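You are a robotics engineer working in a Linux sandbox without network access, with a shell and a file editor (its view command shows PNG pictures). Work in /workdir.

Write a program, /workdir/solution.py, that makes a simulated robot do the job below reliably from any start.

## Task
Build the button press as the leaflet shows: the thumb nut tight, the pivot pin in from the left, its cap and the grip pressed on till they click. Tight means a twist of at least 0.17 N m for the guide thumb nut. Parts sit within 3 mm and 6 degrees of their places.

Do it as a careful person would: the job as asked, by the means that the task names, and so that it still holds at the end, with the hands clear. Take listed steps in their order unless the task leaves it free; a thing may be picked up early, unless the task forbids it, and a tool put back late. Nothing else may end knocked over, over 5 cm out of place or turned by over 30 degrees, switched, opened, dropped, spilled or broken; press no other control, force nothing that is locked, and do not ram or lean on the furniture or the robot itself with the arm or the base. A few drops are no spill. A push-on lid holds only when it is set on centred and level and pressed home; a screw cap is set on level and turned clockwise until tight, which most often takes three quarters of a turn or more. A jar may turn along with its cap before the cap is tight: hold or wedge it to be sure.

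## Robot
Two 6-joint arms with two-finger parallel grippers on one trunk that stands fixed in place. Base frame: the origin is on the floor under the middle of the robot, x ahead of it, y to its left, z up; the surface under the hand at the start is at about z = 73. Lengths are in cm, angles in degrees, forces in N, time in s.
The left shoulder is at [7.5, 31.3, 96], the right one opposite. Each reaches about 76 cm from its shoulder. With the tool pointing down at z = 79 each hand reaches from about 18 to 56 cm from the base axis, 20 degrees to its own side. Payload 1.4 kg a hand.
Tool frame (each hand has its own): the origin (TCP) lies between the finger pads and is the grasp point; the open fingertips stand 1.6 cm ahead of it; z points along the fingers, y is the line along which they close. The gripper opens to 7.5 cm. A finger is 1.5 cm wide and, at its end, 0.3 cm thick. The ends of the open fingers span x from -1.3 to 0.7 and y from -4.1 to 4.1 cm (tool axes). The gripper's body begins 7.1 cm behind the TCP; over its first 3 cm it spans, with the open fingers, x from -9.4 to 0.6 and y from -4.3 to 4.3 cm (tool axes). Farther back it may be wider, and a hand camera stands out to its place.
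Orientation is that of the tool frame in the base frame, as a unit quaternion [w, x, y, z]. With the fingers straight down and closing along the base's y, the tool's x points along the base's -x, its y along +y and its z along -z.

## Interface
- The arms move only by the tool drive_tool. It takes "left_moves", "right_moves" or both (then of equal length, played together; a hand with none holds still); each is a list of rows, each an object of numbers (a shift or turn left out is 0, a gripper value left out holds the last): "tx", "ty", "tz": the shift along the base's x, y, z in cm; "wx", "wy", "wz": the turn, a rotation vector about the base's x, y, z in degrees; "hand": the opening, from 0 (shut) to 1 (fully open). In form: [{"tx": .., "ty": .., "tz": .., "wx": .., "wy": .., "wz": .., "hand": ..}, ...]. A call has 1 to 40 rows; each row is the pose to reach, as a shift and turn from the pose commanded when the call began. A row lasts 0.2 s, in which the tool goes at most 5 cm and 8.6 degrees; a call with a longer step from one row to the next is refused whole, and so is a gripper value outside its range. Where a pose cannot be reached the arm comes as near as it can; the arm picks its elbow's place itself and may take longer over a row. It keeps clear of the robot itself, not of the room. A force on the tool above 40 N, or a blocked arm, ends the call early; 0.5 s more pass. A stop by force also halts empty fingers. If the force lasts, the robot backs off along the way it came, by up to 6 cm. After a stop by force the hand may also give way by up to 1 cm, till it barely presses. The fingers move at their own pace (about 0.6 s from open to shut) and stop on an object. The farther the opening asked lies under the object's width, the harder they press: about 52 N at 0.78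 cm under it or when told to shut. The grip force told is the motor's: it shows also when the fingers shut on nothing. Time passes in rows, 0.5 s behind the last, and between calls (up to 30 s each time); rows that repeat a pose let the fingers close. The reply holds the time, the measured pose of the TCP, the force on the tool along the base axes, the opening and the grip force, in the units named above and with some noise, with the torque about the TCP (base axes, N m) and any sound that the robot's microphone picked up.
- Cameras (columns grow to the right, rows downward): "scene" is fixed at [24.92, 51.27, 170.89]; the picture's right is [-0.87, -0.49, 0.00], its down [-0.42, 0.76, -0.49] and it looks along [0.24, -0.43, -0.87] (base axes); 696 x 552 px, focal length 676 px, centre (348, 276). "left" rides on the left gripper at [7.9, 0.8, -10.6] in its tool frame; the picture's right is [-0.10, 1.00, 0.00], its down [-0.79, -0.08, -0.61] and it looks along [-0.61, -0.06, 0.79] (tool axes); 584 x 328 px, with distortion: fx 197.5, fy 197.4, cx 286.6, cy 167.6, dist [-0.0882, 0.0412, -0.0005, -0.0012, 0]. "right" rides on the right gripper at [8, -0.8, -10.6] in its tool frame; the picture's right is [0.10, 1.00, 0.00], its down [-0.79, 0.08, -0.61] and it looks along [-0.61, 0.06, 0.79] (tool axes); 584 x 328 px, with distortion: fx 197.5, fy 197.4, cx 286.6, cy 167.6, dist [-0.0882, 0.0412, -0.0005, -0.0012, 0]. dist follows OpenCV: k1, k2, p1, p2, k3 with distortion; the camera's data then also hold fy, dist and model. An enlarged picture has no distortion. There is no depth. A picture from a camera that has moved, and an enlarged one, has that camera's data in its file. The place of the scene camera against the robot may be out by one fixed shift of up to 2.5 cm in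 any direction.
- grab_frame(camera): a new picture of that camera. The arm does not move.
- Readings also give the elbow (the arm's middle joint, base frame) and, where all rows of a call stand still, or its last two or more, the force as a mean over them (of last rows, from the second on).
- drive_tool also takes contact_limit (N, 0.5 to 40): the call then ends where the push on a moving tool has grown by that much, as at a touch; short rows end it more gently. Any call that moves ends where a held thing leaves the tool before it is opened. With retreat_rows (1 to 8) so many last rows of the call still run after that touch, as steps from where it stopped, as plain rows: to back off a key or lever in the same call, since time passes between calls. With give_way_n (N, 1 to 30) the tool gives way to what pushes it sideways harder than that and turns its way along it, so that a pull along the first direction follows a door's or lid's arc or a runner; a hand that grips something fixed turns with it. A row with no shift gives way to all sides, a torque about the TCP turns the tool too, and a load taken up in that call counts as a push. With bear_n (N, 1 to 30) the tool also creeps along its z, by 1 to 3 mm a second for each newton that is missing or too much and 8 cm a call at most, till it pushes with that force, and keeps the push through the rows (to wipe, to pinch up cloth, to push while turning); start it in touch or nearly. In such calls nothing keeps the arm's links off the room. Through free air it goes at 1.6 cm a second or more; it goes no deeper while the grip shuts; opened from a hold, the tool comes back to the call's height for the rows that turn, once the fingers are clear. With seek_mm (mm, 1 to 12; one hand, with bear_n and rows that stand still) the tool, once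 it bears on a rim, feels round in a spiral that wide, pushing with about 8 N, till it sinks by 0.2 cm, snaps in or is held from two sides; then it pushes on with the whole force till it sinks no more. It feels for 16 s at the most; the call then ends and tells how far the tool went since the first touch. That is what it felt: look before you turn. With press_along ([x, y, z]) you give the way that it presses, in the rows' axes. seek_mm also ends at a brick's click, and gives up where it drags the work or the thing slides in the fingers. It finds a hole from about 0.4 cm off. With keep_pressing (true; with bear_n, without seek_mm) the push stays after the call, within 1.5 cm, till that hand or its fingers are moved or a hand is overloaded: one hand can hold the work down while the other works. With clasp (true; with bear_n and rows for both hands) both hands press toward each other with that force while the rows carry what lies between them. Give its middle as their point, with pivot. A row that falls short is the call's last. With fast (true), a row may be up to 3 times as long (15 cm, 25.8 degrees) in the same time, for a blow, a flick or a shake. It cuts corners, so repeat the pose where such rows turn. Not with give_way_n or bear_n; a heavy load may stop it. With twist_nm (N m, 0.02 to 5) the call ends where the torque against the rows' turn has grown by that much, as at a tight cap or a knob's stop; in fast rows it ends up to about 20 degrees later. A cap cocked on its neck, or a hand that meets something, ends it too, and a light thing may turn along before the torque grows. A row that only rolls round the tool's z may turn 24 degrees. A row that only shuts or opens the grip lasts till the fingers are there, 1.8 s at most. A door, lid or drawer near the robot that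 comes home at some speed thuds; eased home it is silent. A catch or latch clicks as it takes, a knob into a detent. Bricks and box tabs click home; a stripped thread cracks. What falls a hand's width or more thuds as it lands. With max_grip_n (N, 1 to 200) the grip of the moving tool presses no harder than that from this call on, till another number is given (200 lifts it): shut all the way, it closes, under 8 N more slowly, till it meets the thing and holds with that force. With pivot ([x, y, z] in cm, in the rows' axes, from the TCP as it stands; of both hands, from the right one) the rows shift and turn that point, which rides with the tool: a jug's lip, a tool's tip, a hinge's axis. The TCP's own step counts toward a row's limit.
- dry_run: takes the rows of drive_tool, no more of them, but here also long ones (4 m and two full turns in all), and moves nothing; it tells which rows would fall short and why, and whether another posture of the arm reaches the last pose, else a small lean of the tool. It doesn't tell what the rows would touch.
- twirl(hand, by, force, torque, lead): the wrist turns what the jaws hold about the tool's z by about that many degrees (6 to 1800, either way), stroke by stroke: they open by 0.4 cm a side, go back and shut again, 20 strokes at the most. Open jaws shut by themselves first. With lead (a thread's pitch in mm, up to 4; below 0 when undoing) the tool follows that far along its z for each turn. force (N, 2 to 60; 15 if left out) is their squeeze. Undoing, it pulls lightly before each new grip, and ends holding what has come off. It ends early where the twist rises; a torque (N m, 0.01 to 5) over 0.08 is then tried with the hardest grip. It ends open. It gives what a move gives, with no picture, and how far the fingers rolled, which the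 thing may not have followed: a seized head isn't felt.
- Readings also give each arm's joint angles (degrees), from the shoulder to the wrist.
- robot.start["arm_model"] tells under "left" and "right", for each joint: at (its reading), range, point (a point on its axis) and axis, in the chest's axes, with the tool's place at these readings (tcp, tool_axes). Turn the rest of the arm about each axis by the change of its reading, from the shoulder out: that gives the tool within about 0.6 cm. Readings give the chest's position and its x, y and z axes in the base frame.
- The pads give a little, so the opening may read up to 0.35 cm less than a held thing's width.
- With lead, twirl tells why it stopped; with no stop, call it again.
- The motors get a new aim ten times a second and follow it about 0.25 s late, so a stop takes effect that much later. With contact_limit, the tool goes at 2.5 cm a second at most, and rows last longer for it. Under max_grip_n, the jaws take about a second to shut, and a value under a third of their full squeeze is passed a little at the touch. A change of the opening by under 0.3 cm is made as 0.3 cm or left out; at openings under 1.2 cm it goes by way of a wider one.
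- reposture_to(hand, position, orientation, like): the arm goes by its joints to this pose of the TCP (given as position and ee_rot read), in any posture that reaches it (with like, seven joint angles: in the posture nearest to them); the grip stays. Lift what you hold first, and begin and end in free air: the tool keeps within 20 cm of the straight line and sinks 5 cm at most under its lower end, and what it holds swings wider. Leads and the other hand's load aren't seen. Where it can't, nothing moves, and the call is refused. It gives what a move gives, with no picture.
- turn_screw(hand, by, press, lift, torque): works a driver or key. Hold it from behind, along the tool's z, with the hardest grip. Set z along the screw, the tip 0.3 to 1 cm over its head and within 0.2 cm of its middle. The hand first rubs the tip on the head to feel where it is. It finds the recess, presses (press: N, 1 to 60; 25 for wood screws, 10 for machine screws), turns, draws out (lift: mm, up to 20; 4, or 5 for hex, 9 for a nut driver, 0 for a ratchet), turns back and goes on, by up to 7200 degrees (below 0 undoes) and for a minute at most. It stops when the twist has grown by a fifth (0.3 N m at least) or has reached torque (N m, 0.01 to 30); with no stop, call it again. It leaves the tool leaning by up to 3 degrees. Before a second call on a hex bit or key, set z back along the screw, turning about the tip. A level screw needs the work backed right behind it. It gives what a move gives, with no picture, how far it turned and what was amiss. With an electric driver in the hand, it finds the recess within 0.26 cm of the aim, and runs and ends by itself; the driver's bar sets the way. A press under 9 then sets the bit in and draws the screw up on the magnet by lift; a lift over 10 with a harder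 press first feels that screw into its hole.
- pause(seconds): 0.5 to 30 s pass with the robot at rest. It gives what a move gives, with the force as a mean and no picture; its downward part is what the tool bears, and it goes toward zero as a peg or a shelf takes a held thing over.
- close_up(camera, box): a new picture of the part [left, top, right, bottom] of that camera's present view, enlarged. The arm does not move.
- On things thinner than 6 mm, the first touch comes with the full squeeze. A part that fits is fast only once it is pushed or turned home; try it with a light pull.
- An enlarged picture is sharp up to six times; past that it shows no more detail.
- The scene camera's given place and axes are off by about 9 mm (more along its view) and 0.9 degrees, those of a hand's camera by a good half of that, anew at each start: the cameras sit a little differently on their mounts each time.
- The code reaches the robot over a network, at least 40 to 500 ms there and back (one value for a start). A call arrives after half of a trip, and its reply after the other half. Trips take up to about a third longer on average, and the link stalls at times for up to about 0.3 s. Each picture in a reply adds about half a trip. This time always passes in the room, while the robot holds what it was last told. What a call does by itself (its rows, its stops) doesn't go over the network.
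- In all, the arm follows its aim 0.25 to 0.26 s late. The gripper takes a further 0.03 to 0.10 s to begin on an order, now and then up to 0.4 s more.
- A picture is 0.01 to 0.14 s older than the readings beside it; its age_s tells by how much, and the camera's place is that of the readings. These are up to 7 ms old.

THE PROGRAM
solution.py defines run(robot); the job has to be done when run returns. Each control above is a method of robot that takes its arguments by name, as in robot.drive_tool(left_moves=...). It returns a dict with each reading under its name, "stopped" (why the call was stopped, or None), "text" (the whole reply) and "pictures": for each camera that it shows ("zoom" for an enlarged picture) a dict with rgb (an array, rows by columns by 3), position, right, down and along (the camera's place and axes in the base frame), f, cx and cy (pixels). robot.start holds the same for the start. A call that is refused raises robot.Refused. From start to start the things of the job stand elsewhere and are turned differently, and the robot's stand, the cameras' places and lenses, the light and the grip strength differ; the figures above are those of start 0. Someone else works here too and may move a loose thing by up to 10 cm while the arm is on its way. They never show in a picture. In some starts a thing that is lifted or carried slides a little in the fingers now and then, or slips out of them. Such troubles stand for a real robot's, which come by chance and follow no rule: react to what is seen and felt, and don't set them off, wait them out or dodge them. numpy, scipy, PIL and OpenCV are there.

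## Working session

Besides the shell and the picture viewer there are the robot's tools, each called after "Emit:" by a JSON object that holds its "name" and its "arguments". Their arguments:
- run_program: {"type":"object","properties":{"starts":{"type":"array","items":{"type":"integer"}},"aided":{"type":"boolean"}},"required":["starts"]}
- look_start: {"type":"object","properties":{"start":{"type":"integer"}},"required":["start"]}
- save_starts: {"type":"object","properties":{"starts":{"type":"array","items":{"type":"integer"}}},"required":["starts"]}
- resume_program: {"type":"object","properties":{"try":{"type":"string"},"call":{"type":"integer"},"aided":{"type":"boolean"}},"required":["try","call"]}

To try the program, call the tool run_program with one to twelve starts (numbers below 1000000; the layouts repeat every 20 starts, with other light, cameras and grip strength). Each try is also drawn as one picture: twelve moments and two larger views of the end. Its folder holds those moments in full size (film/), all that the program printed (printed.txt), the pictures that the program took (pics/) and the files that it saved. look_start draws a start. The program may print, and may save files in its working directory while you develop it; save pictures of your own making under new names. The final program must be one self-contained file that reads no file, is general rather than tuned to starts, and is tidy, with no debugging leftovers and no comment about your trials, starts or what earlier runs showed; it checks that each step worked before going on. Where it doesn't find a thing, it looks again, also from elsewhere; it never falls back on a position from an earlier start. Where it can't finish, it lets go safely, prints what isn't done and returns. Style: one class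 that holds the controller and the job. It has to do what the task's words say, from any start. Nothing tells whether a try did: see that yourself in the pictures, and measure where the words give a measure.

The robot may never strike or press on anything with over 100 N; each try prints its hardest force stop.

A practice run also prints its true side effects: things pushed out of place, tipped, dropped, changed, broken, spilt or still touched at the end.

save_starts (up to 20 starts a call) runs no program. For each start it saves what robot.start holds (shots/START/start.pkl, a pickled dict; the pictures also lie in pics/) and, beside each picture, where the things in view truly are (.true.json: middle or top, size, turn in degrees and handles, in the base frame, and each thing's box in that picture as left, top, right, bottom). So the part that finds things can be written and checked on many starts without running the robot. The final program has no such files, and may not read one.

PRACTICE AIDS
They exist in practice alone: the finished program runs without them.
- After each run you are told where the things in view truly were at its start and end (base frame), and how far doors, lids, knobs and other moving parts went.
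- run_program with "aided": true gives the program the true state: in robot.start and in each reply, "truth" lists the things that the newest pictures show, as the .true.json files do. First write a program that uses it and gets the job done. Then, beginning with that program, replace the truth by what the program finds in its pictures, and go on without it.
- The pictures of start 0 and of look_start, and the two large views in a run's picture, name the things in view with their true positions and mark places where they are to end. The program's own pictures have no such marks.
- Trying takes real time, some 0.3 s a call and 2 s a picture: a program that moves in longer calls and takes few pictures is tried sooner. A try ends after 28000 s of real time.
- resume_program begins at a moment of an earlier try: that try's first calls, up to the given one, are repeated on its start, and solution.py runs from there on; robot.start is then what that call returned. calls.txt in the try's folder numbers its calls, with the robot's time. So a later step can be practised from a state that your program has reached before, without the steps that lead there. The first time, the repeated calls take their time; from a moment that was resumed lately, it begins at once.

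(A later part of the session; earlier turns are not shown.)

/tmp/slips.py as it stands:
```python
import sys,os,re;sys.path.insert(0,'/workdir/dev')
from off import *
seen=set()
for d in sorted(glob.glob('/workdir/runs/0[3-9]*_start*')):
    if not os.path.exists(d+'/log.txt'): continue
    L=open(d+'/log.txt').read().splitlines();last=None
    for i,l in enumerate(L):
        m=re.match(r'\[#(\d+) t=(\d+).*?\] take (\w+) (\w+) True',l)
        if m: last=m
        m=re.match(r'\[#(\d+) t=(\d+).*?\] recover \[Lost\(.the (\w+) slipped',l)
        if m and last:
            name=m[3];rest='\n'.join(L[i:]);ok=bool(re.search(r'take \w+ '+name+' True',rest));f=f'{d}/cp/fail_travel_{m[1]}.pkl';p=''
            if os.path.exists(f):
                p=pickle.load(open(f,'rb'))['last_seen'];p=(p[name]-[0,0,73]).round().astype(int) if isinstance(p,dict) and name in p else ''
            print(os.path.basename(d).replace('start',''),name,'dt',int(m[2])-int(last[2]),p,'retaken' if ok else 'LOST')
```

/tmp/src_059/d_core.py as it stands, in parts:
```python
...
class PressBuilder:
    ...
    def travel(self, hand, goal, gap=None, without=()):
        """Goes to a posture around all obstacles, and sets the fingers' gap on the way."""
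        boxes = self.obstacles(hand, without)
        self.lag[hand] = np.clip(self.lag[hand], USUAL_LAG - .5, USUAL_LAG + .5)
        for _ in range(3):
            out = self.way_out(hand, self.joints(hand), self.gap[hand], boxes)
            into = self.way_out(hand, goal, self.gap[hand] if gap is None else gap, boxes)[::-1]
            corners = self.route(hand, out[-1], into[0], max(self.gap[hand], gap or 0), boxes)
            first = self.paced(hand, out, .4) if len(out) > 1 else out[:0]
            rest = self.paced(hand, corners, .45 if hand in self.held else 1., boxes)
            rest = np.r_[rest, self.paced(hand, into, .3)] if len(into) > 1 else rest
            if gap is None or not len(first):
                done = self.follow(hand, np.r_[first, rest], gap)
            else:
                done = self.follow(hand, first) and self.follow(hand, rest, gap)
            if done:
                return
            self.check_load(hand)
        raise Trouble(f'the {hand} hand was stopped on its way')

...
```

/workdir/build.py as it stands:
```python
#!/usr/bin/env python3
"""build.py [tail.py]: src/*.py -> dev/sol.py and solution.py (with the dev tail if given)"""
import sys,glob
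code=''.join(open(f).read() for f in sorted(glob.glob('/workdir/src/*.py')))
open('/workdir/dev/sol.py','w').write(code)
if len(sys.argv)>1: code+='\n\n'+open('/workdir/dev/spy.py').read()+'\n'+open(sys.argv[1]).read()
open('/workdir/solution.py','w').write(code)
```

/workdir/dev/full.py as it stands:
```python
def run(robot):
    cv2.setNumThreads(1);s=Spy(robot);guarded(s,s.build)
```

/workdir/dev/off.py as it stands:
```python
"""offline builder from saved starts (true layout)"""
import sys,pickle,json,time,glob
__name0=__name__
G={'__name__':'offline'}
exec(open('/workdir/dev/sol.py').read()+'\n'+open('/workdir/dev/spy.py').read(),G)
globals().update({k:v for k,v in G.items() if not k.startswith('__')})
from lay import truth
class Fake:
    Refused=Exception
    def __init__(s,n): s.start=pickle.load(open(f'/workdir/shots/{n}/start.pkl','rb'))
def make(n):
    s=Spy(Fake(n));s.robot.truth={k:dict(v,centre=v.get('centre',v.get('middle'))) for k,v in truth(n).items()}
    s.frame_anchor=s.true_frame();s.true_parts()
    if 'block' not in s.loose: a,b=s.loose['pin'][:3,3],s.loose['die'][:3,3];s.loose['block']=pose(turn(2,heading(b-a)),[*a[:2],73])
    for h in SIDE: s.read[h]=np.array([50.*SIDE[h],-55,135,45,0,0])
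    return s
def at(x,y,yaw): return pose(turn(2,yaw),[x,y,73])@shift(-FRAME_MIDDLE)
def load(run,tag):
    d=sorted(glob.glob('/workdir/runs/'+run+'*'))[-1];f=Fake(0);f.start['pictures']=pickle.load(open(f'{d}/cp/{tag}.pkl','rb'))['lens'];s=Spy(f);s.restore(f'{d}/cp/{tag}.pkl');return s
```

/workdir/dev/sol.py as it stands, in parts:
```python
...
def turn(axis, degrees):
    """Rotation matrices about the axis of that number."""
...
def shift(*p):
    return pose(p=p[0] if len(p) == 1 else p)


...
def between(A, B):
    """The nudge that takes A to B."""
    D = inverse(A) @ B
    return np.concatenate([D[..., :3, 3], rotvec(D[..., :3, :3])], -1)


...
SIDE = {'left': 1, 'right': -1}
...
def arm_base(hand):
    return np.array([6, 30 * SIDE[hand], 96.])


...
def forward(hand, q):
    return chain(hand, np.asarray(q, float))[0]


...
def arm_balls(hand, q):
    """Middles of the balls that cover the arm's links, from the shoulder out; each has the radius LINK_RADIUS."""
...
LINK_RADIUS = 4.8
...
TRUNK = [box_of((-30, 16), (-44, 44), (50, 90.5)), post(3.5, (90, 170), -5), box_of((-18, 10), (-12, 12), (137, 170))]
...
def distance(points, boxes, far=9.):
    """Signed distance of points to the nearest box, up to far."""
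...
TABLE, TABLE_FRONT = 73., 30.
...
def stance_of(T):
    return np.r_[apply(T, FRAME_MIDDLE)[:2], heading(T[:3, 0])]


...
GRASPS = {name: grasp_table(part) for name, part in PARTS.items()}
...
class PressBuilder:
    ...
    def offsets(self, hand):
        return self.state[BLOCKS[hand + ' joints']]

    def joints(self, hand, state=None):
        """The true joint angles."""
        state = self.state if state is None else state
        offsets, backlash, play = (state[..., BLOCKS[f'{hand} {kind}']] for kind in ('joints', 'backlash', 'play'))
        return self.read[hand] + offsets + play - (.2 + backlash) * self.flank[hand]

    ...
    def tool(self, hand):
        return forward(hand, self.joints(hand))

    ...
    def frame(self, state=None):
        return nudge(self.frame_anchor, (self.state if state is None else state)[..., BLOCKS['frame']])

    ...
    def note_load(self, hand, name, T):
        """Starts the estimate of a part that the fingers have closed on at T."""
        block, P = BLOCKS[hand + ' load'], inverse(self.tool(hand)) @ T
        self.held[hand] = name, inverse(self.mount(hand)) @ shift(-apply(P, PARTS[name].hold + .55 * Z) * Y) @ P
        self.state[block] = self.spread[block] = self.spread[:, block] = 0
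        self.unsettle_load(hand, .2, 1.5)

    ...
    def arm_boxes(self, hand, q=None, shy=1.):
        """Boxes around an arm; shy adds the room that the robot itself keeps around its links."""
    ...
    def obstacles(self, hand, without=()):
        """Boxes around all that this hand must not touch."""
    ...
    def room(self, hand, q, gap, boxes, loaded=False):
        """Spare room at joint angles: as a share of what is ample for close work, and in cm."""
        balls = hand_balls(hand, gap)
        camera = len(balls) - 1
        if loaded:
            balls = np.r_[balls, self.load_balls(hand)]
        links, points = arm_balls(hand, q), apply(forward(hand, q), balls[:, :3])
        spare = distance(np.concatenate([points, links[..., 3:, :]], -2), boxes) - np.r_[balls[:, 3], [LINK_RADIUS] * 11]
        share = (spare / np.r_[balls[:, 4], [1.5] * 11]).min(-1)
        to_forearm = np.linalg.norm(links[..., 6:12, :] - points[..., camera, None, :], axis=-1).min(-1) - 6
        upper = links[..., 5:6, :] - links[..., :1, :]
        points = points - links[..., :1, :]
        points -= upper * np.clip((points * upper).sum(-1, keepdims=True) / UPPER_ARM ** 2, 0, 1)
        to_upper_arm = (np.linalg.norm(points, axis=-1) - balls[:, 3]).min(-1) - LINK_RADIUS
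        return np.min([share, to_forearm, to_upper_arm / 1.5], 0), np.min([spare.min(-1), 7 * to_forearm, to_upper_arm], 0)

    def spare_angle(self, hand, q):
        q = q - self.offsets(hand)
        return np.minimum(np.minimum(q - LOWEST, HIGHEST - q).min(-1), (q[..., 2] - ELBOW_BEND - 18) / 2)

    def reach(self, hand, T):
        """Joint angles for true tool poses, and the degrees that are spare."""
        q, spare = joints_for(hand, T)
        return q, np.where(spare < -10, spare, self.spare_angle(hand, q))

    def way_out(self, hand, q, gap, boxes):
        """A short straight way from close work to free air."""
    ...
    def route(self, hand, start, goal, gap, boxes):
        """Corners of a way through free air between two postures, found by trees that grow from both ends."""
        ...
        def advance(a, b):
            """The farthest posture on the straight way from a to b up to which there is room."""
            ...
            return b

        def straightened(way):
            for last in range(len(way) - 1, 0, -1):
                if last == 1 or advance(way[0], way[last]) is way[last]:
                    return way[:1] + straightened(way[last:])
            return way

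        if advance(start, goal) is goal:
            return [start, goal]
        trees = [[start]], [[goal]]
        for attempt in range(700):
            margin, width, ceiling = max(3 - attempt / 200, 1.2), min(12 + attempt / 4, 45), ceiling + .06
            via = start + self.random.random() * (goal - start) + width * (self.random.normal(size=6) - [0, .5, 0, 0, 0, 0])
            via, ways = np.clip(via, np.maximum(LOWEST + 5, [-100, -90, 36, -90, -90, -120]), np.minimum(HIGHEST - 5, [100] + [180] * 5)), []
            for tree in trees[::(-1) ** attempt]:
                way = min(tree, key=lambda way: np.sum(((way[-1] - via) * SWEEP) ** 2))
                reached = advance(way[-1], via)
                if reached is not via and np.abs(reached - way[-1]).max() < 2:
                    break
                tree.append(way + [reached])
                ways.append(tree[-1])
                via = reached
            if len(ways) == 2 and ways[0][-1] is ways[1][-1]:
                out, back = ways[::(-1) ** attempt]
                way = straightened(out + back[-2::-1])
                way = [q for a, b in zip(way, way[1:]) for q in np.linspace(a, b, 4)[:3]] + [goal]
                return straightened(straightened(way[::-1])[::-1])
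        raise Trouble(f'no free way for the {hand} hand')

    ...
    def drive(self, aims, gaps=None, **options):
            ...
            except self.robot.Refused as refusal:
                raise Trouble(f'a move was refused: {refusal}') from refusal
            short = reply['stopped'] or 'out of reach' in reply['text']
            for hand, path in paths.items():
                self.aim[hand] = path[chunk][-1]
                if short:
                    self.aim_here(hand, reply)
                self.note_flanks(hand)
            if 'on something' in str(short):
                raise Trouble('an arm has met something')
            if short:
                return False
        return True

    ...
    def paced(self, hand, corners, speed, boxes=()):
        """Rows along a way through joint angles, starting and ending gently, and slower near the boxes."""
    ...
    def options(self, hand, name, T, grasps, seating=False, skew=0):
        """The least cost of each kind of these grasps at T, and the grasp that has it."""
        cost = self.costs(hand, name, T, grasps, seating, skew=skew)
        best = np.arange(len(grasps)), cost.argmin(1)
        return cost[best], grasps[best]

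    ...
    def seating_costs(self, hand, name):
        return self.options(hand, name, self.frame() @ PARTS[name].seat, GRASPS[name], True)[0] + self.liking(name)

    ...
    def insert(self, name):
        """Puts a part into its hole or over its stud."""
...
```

```bash
cd /workdir; sed -n 590,598p runs/059_start181/log.txt | cut -c1-420; ls runs/059_start181/cp runs/059_start187/cp; grep -n "^ *98[3-7]\|^#\?98[3-7]" runs/059_start181/calls.txt | cut -c1-300; cd dev; export OMP_NUM_THREADS=1 OPENBLAS_NUM_THREADS=1; cat > t_.py <<'E'
from off import *
s=load('059_start181','fail_travel_987')
print(s.args)
for h in SIDE: print(h,s.joints(h),s.tool(h)[:3,3],s.gap[h]);print(arm_balls(h,s.joints(h)).round(1).tolist())
h='left';q=s.joints(h)
for nm,b in dict(trunk=TRUNK,arm=s.arm_boxes('right'),rest=s.obstacles(h,['arm'])[4:]).items():
    print(nm,(distance(arm_balls(h,q),b)-LINK_RADIUS).round(1), s.room(h,q,s.gap[h],b))
print('goal',s.args[1],s.room(h,s.args[1],5,s.obstacles(h)))
s=load('059_start187','fail_travel_243')
print(s.args,s.last_seen,s.joints('right'),s.tool('right'),s.front,stance_of(s.frame()))
E
python t_.py
```

```text
[#976 t=1818 real=2993 cpu=225] leave ['right'] None
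   v447 right frame ok 0.66 [ 0.19  0.1   0.   -0.    0.   -0.17]
   v448 right focus grip True 0.79 [ 0.43  0.35 -0.18 -0.87  1.79 -0.05]
[#981 t=1827 real=3001 cpu=227] see_seated ['grip'] True
   v449 right frame ok 0.63 [ 0.05  0.04 -0.    0.   -0.   -0.14]
   ! #986 drive_tool stopped in row 9 (left hand): the arm was blocked (forearm on the robot's body); the commanded pose is now the measured one ['the left forearm leant on something, up to 69 N', 'hardest press of base, trunk or arm so far: 69 N', "stopped in row 9 (left hand): the arm was blocked (forearm on the robot's body); the commanded pose is now the measured one"]
   ! #987 reposture_to None ['the left forearm leant on something, up to 24 N', 'hardest press of base, trunk or arm so far: 69 N']
[#987 t=1842 real=3021 cpu=232] CHECKPOINT fail_travel_987 call 987
[#987 t=1842 real=3021 cpu=232] snap_grip TROUBLE no free way for the left hand
runs/059_start181/cp:
bush.pkl
cap.pkl
die.pkl
fail_travel_1000.pkl
fail_travel_1003.pkl
fail_travel_987.pkl
fail_travel_988.pkl
fail_travel_991.pkl
fail_travel_994.pkl
fail_travel_997.pkl
guide.pkl
home.pkl
lever.pkl
nut.pkl
pin.pkl
ram.pkl
ready.pkl
spring.pkl

runs/059_start187/cp:
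fail_travel_243.pkl
home.pkl
ready.pkl
983:983 1834.6 s close_up
984:984 1837.0 s drive_tool
985:985 1838.5 s drive_tool
986:986 1841.1 s drive_tool
987:987 1842.2 s reposture_to
['left', array([ 55., -53., 133.,  20.,   0.,   0.])]
left [-134.35  -42.81  124.38  208.54   -2.02 -176.37] [ 17.42  42.13 129.03] 4.75
[[4.6, 28.6, 96.0], [7.1, 31.1, 99.9], [9.6, 33.7, 103.7], [12.1, 36.3, 107.6], [14.6, 38.8, 111.5], [17.1, 41.4, 115.4], [17.8, 42.0, 121.3], [14.4, 38.6, 122.0], [11.0, 35.1, 122.7], [7.6, 31.6, 123.5], [4.2, 28.2, 124.2], [0.8, 24.7, 124.9], [5.7, 29.7, 127.4], [7.1, 31.1, 122.0]]
right [ 13.89  23.97 125.56  16.1   -1.95 -53.51] [ 38.07 -19.01  78.01] 0.0
[[7.9, -29.5, 96.0], [10.0, -29.0, 100.8], [12.1, -28.5, 105.6], [14.2, -28.0, 110.5], [16.3, -27.5, 115.3], [18.4, -26.9, 120.1], [23.4, -25.7, 123.2], [25.8, -25.1, 118.9], [28.2, -24.5, 114.7], [30.6, -23.9, 110.5], [33.0, -23.3, 106.3], [35.4, -22.7, 102.0], [37.2, -22.3, 94.9], [42.7, -20.9, 96.3]]
trunk [0.7 4.2 4.2 4.2 4.2 4.2 4.2 4.2 4.2 4.2 4.2 4.2 4.2 4.2] (np.float64(-0.3921976146744897), np.float64(-0.5882964220117346))
arm [4.2 4.2 4.2 4.2 4.2 4.2 4.2 4.2 4.2 4.2 4.2 4.2 4.2 4.2] (np.float64(-0.3921976146744897), np.float64(-0.5882964220117346))
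rest [4.2 4.2 4.2 4.2 4.2 4.2 4.2 4.2 4.2 4.2 4.2 4.2 4.2 4.2] (np.float64(-0.3921976146744897), np.float64(-0.5882964220117346))
goal [ 55. -53. 133.  20.   0.   0.] (np.float64(2.8000000000000003), np.float64(4.2))
['right', array([  6.34,  38.32, 103.4 ,  36.47,  34.53, -93.73])] {'die': array([ 43.9 , -36.43,  91.05])} [-12.95  17.73  96.55  50.21  11.01  20.43] [[ -0.94  -0.17   0.3   42.72]
 [ -0.14   0.98   0.13 -36.73]
 [ -0.31   0.08  -0.95  92.29]
 [  0.     0.     0.     1.  ]] 30.785258738401645 [ 47.76 -13.94 -86.43]
```

View /workdir/runs/059_start181/film.png

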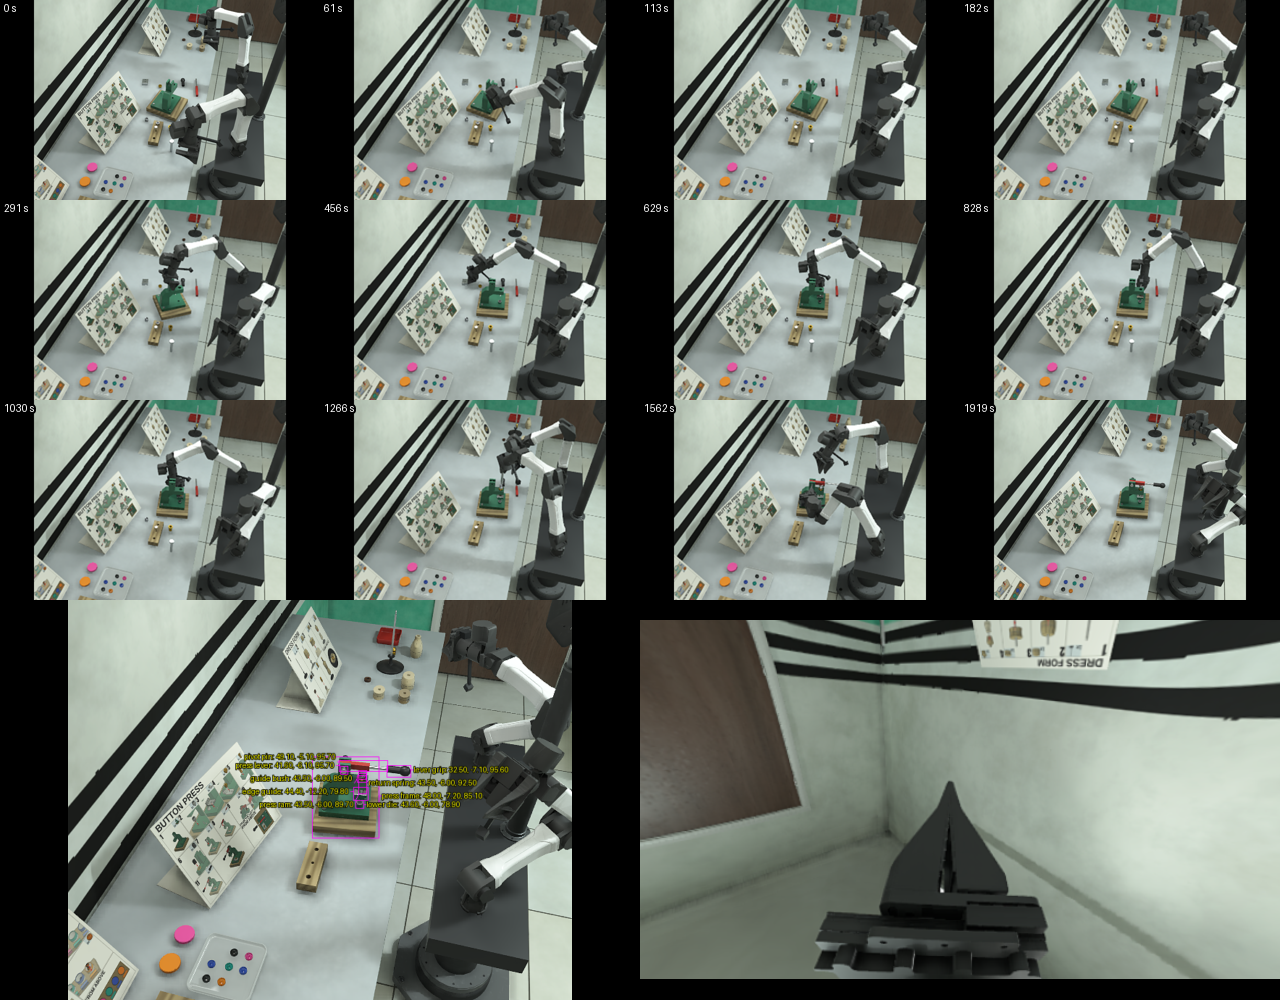

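```bash
cd /workdir; export OMP_NUM_THREADS=1 OPENBLAS_NUM_THREADS=1; python /tmp/slips.py; grep -n " 24[0-3] \|^24[0-3] " runs/059_start187/calls.txt
```

```text
040_5 lever dt 3 [ 41 -28   9] LOST
042_40 lever dt 2 [ 48 -32  15] LOST
045_73 guide dt 5 [39 43 13] retaken
045_73 guide dt 4 [57 42 15] LOST
045_74 nut dt 4 [ 52 -31   9] LOST
046_89 lever dt 3 [ 41 -43   6] retaken
046_89 die dt 2 [ 53 -33  17] retaken
047_103 guide dt 2 [ 40 -55   4] retaken
047_103 guide dt 3 [ 45 -44  12] retaken
047_103 nut dt 2 [ 36 -40   5] retaken
047_110 grip dt 4 [ 47 -38   9] retaken
047_110 guide dt 3 [ 41 -12  13] retaken
047_116 lever dt 2 [ 41 -55   4] retaken
047_116 lever dt 3 [ 47 -47  12] retaken
047_87 guide dt 3 [ 49 -48   5] retaken
047_87 guide dt 5 [ 45 -40  18] LOST
047_89 spring dt 4 [54 30  9] retaken
048_110 guide dt 2 [ 42 -14   3] retaken
048_110 bush dt 544  retaken
052_143 nut dt 3 [ 42 -31   8] retaken
052_143 pin dt 90  retaken
052_145 bush dt 3 [45 -7  7] retaken
052_145 grip dt 3 [ 41 -36   8] LOST
052_151 spring dt 3 [ 49 -40   8] retaken
052_151 ram dt 3 [62 20 15] LOST
052_154 spring dt 5 [ 55 -35   4] retaken
052_154 nut dt 2 [ 63 -31   1] retaken
055_160 ram dt 379  retaken
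055_164 spring dt 3 [38  8  3] retaken
055_164 guide dt 3 [ 40 -57   4] retaken
055_164 guide dt 119  retaken
055_164 nut dt 3 [ 46 -23   5] retaken
055_166 pin dt 73  retaken
059_160 guide dt 8 [ 55 -27  12] retaken
059_187 die dt 19 [ 44 -36  18] LOST
059_189 guide dt 5 [ 51 -38   5] retaken
059_193 lever dt 4 [ 51 -46  10] retaken
240:240 359.8 s close_up
241:241 369.9 s drive_tool
242:242 378.4 s drive_tool
243:243 379.2 s reposture_to
```

View /workdir/runs/059_start187/film.png

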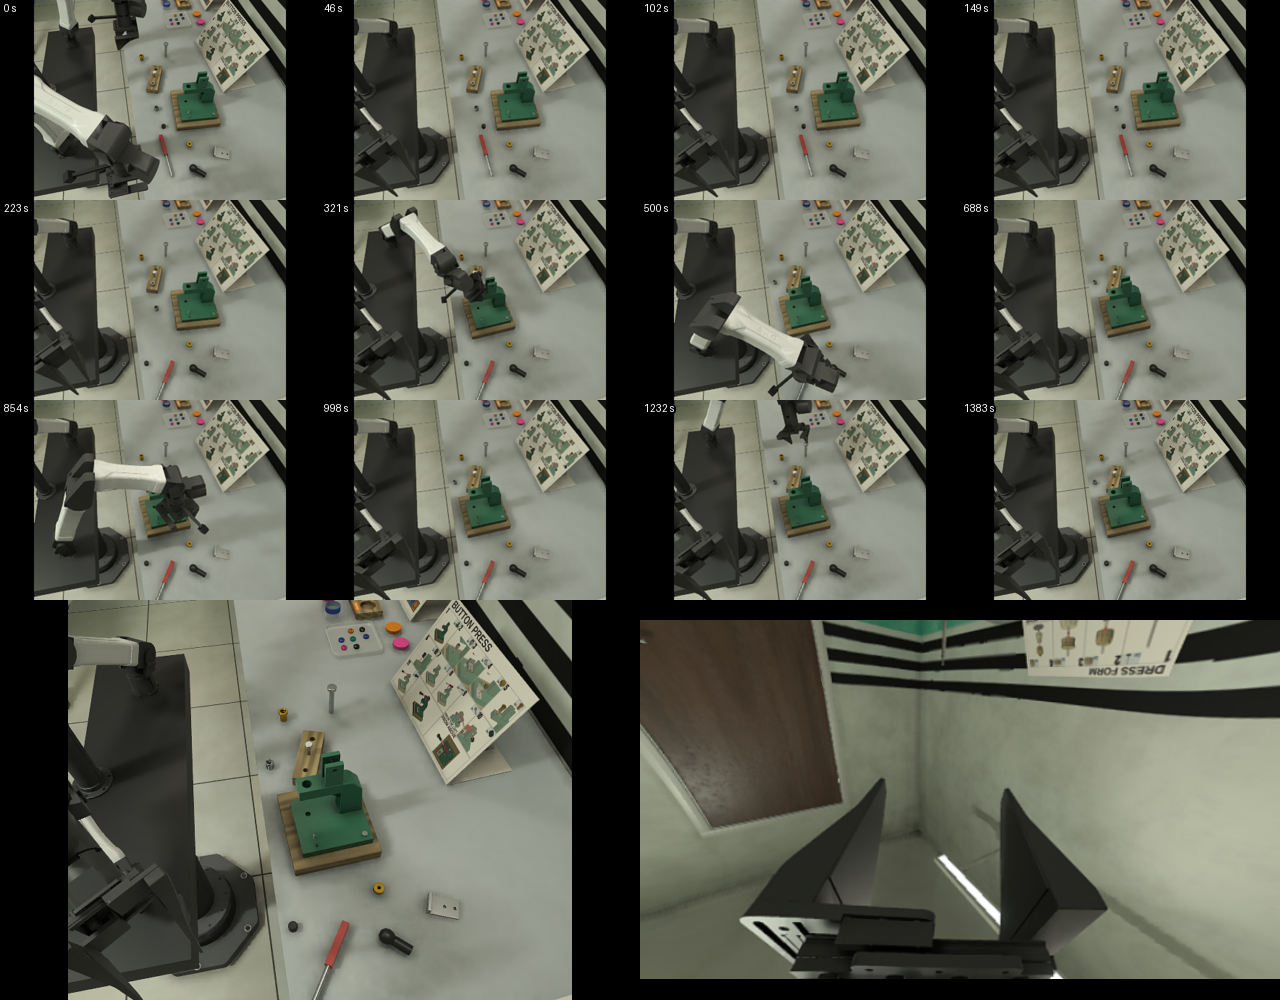

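```bash
cd /workdir; grep -h " ! " runs/0[3-5]*/log.txt | grep -o "stopped in row [0-9]* ([a-z]* hand): [^;\[]*" | sed 's/row [0-9]* ([a-z]* hand)//; s/[0-9.]* N/N/' | sort | uniq -c | sort -rn | head -20; grep -H "leant on" runs/059*/log.txt | cut -c1-200; grep -c "" runs/059*/log.txt; grep -H "TROUBLE\|blocked" runs/059*/log.txt | grep -v start181 | cut -c1-170
```

```text
    456 stopped in : the torque grew by the amount asked
     74 stopped in : the held thing left the tool
     44 stopped in : the arm was blocked
     28 stopped in : the arm was blocked (forearm on something outside)
     12 stopped in : the arm was blocked (hand on something outside)
      8 stopped in : the force on the tool passed its limit at N (the readings are from after the stop)
      6 stopped in : the force on the tool changed by as much as was asked
      2 stopped in : the arm was blocked (forearm on the robot's body)
runs/059_start181/log.txt:   ! #986 drive_tool stopped in row 9 (left hand): the arm was blocked (forearm on the robot's body); the commanded pose is now the measured one ['the left forearm leant on s
runs/059_start181/log.txt:   ! #987 reposture_to None ['the left forearm leant on something, up to 24 N', 'hardest press of base, trunk or arm so far: 69 N']
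runs/059_start160/log.txt:604
runs/059_start164/log.txt:574
runs/059_start168/log.txt:556
runs/059_start181/log.txt:653
runs/059_start182/log.txt:544
runs/059_start183/log.txt:499
runs/059_start185/log.txt:557
runs/059_start186/log.txt:621
runs/059_start187/log.txt:219
runs/059_start189/log.txt:645
runs/059_start193/log.txt:678
runs/059_start194/log.txt:631
runs/059_start160/log.txt:   ! #138 drive_tool stopped in row 7 (right hand): the arm was blocked; the commanded pose is now the measured one ['stopped in row 7 (right ha
runs/059_start160/log.txt:[#249 t=459 real=736 cpu=86] TROUBLE guide the guide slipped out of the right hand
runs/059_start187/log.txt:[#243 t=379 real=771 cpu=120] TROUBLE die the die slipped out of the right hand
runs/059_start189/log.txt:[#261 t=448 real=902 cpu=153] set_down TROUBLE the guide slipped out of the right hand
runs/059_start189/log.txt:[#261 t=448 real=902 cpu=153] TROUBLE guide the guide slipped out of the right hand
runs/059_start193/log.txt:   ! #179 drive_tool stopped in row 7 (right hand): the arm was blocked; the commanded pose is now the measured one ['stopped in row 7 (right ha
runs/059_start193/log.txt:   ! #200 drive_tool stopped in row 7 (right hand): the arm was blocked; the commanded pose is now the measured one ['stopped in row 7 (right ha
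runs/059_start193/log.txt:[#755 t=1253 real=2087 cpu=175] TROUBLE lever the lever slipped out of the right hand
```

```bash
cd /workdir; export OMP_NUM_THREADS=1 OPENBLAS_NUM_THREADS=1; python - <<'E'
import sys
sys.path.insert(0,'/workdir/dev'); from ed import *
sub("""        return np.min([share, to_forearm, to_upper_arm / 1.5], 0), np.min([spare.min(-1), 7 * to_forearm, to_upper_arm], 0)
""","""        to_axis = ((links[..., 12, :] - arm_base(hand)) * turn(2, q[..., 0])[..., 0]).sum(-1) - 5  # there the arm would flip
        inward = np.minimum(to_upper_arm, to_axis)
        return np.min([share, to_forearm, inward / 1.5], 0), np.min([spare.min(-1), 7 * to_forearm, inward], 0)
""")
sub("if 'on something' in str(short):","if 'blocked (' in str(short):")
sub("""        if advance(start, goal) is goal:
            return [start, goal]
""","""        def toil(way):
            \"\"\"The length of a way, which counts for more where a load is high up.\"\"\"
            tools = forward(hand, np.linspace(way[:-1], way[1:], 7, axis=1))
            steps = np.linalg.norm(between(tools[:, :-1].reshape(-1, 4, 4), tools[:, 1:].reshape(-1, 4, 4)) * np.repeat([1, .4], 3), axis=1)
            return steps @ (8 + (hand in self.held) * (tools[:, :-1, 2, 3] + tools[:, 1:, 2, 3] - 2 * TABLE).ravel())

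        def eased(way):
            for _ in range(250 if hand in self.held else 50):
                i = self.random.integers(1, len(way) - 1)
                before, corner, after = way[i - 1:i + 2]
                moved_to = corner + self.random.random() ** 2 * (before + after - 2 * corner) / 2 + 4 * self.random.normal(size=6)
                if (toil([before, moved_to, after]) < toil([before, corner, after]) and self.spare_angle(hand, moved_to) > 3
                        and advance(before, moved_to) is moved_to and advance(moved_to, after) is after):
                    way[i] = moved_to
            return way

        if advance(start, goal) is goal:
            return [start, goal]
""")
sub("""                return straightened(straightened(way[::-1])[::-1])
""","""                way, margin = straightened(straightened(way[::-1])[::-1]), 3.
                return eased(way) if len(way) > 2 else way
""")
E
python build.py dev/full.py; cd dev; cat > t_.py <<'E'
from off import *
s=load('059_start187','home');goal=np.array([6.34,38.32,103.4,36.47,34.53,-93.73]);h='right'
q=np.array([55.,60,68,49,-35,96]);s.read[h]=q-s.offsets(h);s.gap[h]=2.3
T=s.loose.pop('die');s.note_load(h,'die',T)
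q=s.reach(h,shift(0,0,2.5)@s.tool(h))[0]
boxes=s.obstacles(h)
for k in range(6):
    t=time.time();out=s.way_out(h,q,2.3,boxes);into=s.way_out(h,goal,2.3,boxes)[::-1]
    c=s.route(h,out[-1],into[0],2.3,boxes);P=forward(h,s.paced(h,c,.45,boxes))[:,:3,3]
    print(round(time.time()-t,1),len(c),len(P),(P[::8]-[0,0,73]).round().astype(int).tolist())
E
python t_.py
```

```text
1.9 6 96 [[45, 3, 11], [43, 1, 12], [39, -2, 13], [35, -5, 14], [34, -9, 15], [33, -13, 16], [33, -16, 19], [32, -19, 20], [33, -20, 18], [34, -22, 16], [37, -21, 16], [41, -19, 17]]
1.1 6 101 [[45, 3, 11], [44, 1, 12], [42, -1, 12], [39, -3, 13], [38, -5, 16], [37, -7, 19], [36, -9, 24], [37, -14, 26], [39, -20, 24], [40, -22, 20], [41, -22, 16], [42, -20, 17], [43, -19, 18]]
1.0 5 100 [[45, 3, 11], [40, -3, 13], [35, -9, 14], [33, -12, 17], [33, -15, 17], [33, -17, 17], [33, -18, 17], [34, -20, 17], [35, -21, 17], [36, -23, 18], [38, -22, 18], [41, -20, 18], [43, -19, 18]]
1.2 4 111 [[45, 3, 11], [47, 1, 13], [49, -1, 16], [50, -2, 18], [52, -4, 20], [53, -5, 24], [55, -8, 25], [58, -12, 23], [60, -17, 22], [59, -20, 21], [54, -19, 20], [51, -19, 19], [48, -19, 18], [45, -18, 18]]
1.4 4 122 [[45, 3, 11], [48, 2, 14], [50, 0, 19], [53, -2, 23], [55, -5, 28], [56, -15, 26], [56, -23, 25], [54, -28, 23], [52, -27, 20], [49, -26, 18], [47, -24, 16], [45, -22, 16], [44, -20, 16], [44, -19, 17], [44, -19, 17], [44, -18, 18]]
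1.4 4 95 [[45, 3, 11], [41, -1, 15], [37, -6, 19], [33, -10, 20], [34, -14, 19], [33, -16, 18], [33, -18, 17], [33, -20, 16], [34, -22, 16], [34, -23, 16], [38, -20, 16], [42, -19, 17]]
```

```bash
cd /workdir; export OMP_NUM_THREADS=1 OPENBLAS_NUM_THREADS=1; python - <<'E'
import sys,re
sys.path.insert(0,'/workdir/dev'); from ed import *
t=open('src/d_core.py').read()
a=t.index("        def toil(way):");b=t.index("        def eased(way):")
open('src/d_core.py','w').write(t[:a]+t[b:])
after('way_out','''
    def toil(self, hand, corners):
        """The length of a way; with a load it counts for more the higher that is, and the nearer the table's edge."""
        tools = forward(hand, np.concatenate(np.linspace(corners[:-1], corners[1:], 7, axis=1)))
        steps = np.linalg.norm(between(tools[:-1], tools[1:]) * np.repeat([1, .4], 3), axis=1)
        x, _, z = (tools[:-1, :3, 3] + tools[1:, :3, 3]).T / 2
        return steps @ (.2 + (hand in self.held) * (z - TABLE) / np.maximum(x - TABLE_FRONT + 3, 2))
''')
sub("""                if (toil([before, moved_to, after]) < toil([before, corner, after]) and self.spare_angle(hand, moved_to) > 3
                        and advance(before, moved_to) is moved_to and advance(moved_to, after) is after):
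""","""                better = self.toil(hand, [before, moved_to, after]) < self.toil(hand, [before, corner, after])
                if (better and self.spare_angle(hand, moved_to) > 3
                        and advance(before, moved_to) is moved_to and advance(moved_to, after) is after):
""")
sub("""            corners = self.route(hand, out[-1], into[0], max(self.gap[hand], gap or 0), boxes)
""","""            corners = self.best_route(hand, out[-1], into[0], max(self.gap[hand], gap or 0), boxes)
""")
after('route','''
    def best_route(self, hand, *task):
        """A route; for a load, the best of a few."""
        routes = [self.route(hand, *task)]
        for _ in range(3 * (hand in self.held and len(routes[0]) > 2)):
            with suppress(Trouble):
                routes.append(self.route(hand, *task))
        return min(routes, key=lambda corners: self.toil(hand, corners))
''')
E
python build.py dev/full.py; cd dev; sed -i 's/s.route(h/s.best_route(h/' t_.py; python t_.py
```

```text
4.6 4 102 [[45, 3, 11], [47, 1, 13], [50, -1, 16], [52, -3, 19], [54, -5, 22], [56, -7, 25], [58, -11, 23], [60, -16, 20], [61, -22, 17], [61, -26, 14], [56, -23, 14], [50, -21, 16], [45, -19, 17]]
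5.3 4 122 [[45, 3, 11], [48, 2, 14], [50, 0, 19], [53, -2, 23], [55, -5, 28], [56, -15, 26], [56, -23, 25], [54, -28, 23], [52, -27, 20], [49, -26, 18], [47, -24, 16], [45, -22, 16], [44, -20, 16], [44, -19, 17], [44, -19, 17], [44, -18, 18]]
6.6 6 102 [[45, 3, 11], [45, 1, 14], [45, -2, 16], [44, -4, 18], [43, -5, 21], [41, -8, 23], [40, -10, 25], [38, -12, 28], [39, -15, 27], [41, -18, 25], [43, -20, 23], [46, -19, 18], [44, -19, 18]]
4.5 5 123 [[45, 3, 11], [45, 2, 12], [46, 0, 13], [46, -1, 13], [46, -1, 14], [46, -2, 15], [46, -2, 17], [47, -1, 18], [47, -1, 20], [47, -1, 22], [49, -2, 26], [57, -7, 28], [58, -14, 25], [55, -19, 21], [50, -19, 19], [45, -18, 18]]
4.3 5 115 [[45, 3, 11], [46, 2, 12], [47, 2, 13], [48, 2, 14], [49, 2, 15], [50, 2, 18], [51, 2, 22], [54, -4, 24], [58, -14, 24], [58, -25, 24], [54, -23, 21], [51, -21, 20], [48, -20, 19], [46, -19, 18], [44, -18, 18]]
5.1 5 106 [[45, 3, 11], [49, 1, 14], [53, -2, 19], [57, -6, 23], [59, -9, 26], [60, -11, 25], [62, -13, 24], [62, -18, 21], [60, -24, 15], [57, -29, 11], [53, -28, 11], [50, -24, 13], [46, -21, 16], [44, -18, 18]]
```

```bash
cd /workdir/dev; export OMP_NUM_THREADS=1 OPENBLAS_NUM_THREADS=1; cat > t_.py <<'E'
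from off import *
for d in sorted(glob.glob('/workdir/runs/059_*')):
    s=load(os.path.basename(d),'home');n='die';row=[]
    for h in SIDE:
        c=s.options(h,n,s.loose[n],GRASPS[n])[0];t=s.seating_costs(h,n)
        row.append(f'{h} take {c.min():.1f} seat {t.min():.1f} both {(c+t).min():.1f}')
    print(d[-3:],s.loose[n][:2,3].round(),stance_of(s.frame()).round(),row)
E
python t_.py; grep -h "plan " ../runs/059_*/log.txt | sed 's/.*plan //' | awk '{print $1,$2,($9=="None"?"direct":"detour")}' | sort | uniq -c
```

```text
160 [50. 23.] [ 46.  -6. -81.] ['left take 0.0 seat 1.6 both 1.7', 'right take 0.0 seat 1.4 both inf']
164 [56. 13.] [ 48.  -9. -87.] ['left take 0.0 seat 1.7 both inf', 'right take 0.0 seat 1.4 both inf']
168 [54. 27.] [ 46.  -8. -88.] ['left take 0.0 seat 1.7 both 1.9', 'right take inf seat 1.5 both inf']
181 [53. 12.] [ 47.  -9. -85.] ['left take 0.0 seat 1.8 both inf', 'right take 0.0 seat 1.4 both inf']
182 [60. 15.] [ 47.  -5. -85.] ['left take 0.0 seat 1.8 both inf', 'right take inf seat 1.6 both inf']
183 [44.  7.] [ 48. -13. -87.] ['left take 0.0 seat 1.7 both 2.2', 'right take 0.0 seat 1.4 both 2.0']
185 [61. 10.] [ 47. -10. -84.] ['left take 0.0 seat 1.6 both inf', 'right take 0.1 seat 1.4 both inf']
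186 [56.  5.] [ 48. -14. -87.] ['left take 0.1 seat 2.1 both inf', 'right take 0.0 seat 1.4 both inf']
187 [45.  3.] [ 48. -14. -86.] ['left take 0.0 seat 1.7 both 3.2', 'right take 0.0 seat 1.4 both 1.6']
189 [52.  7.] [ 47. -11. -87.] ['left take 0.0 seat 2.0 both inf', 'right take 0.0 seat 1.4 both inf']
193 [51.  9.] [ 47.  -9. -79.] ['left take 0.0 seat 1.6 both inf', 'right take 0.0 seat 1.4 both inf']
194 [57.  4.] [ 46. -14. -87.] ['left take 0.0 seat 1.5 both inf', 'right take 0.0 seat 1.4 both inf']
      7 bush left detour
      7 bush right detour
     15 cap right detour
     14 die left detour
      6 die right detour
     15 grip right detour
     19 guide right detour
     22 lever right detour
     12 nut right detour
     14 pin left detour
      8 ram left detour
      3 ram right detour
      6 spring left detour
      9 spring right detour
```

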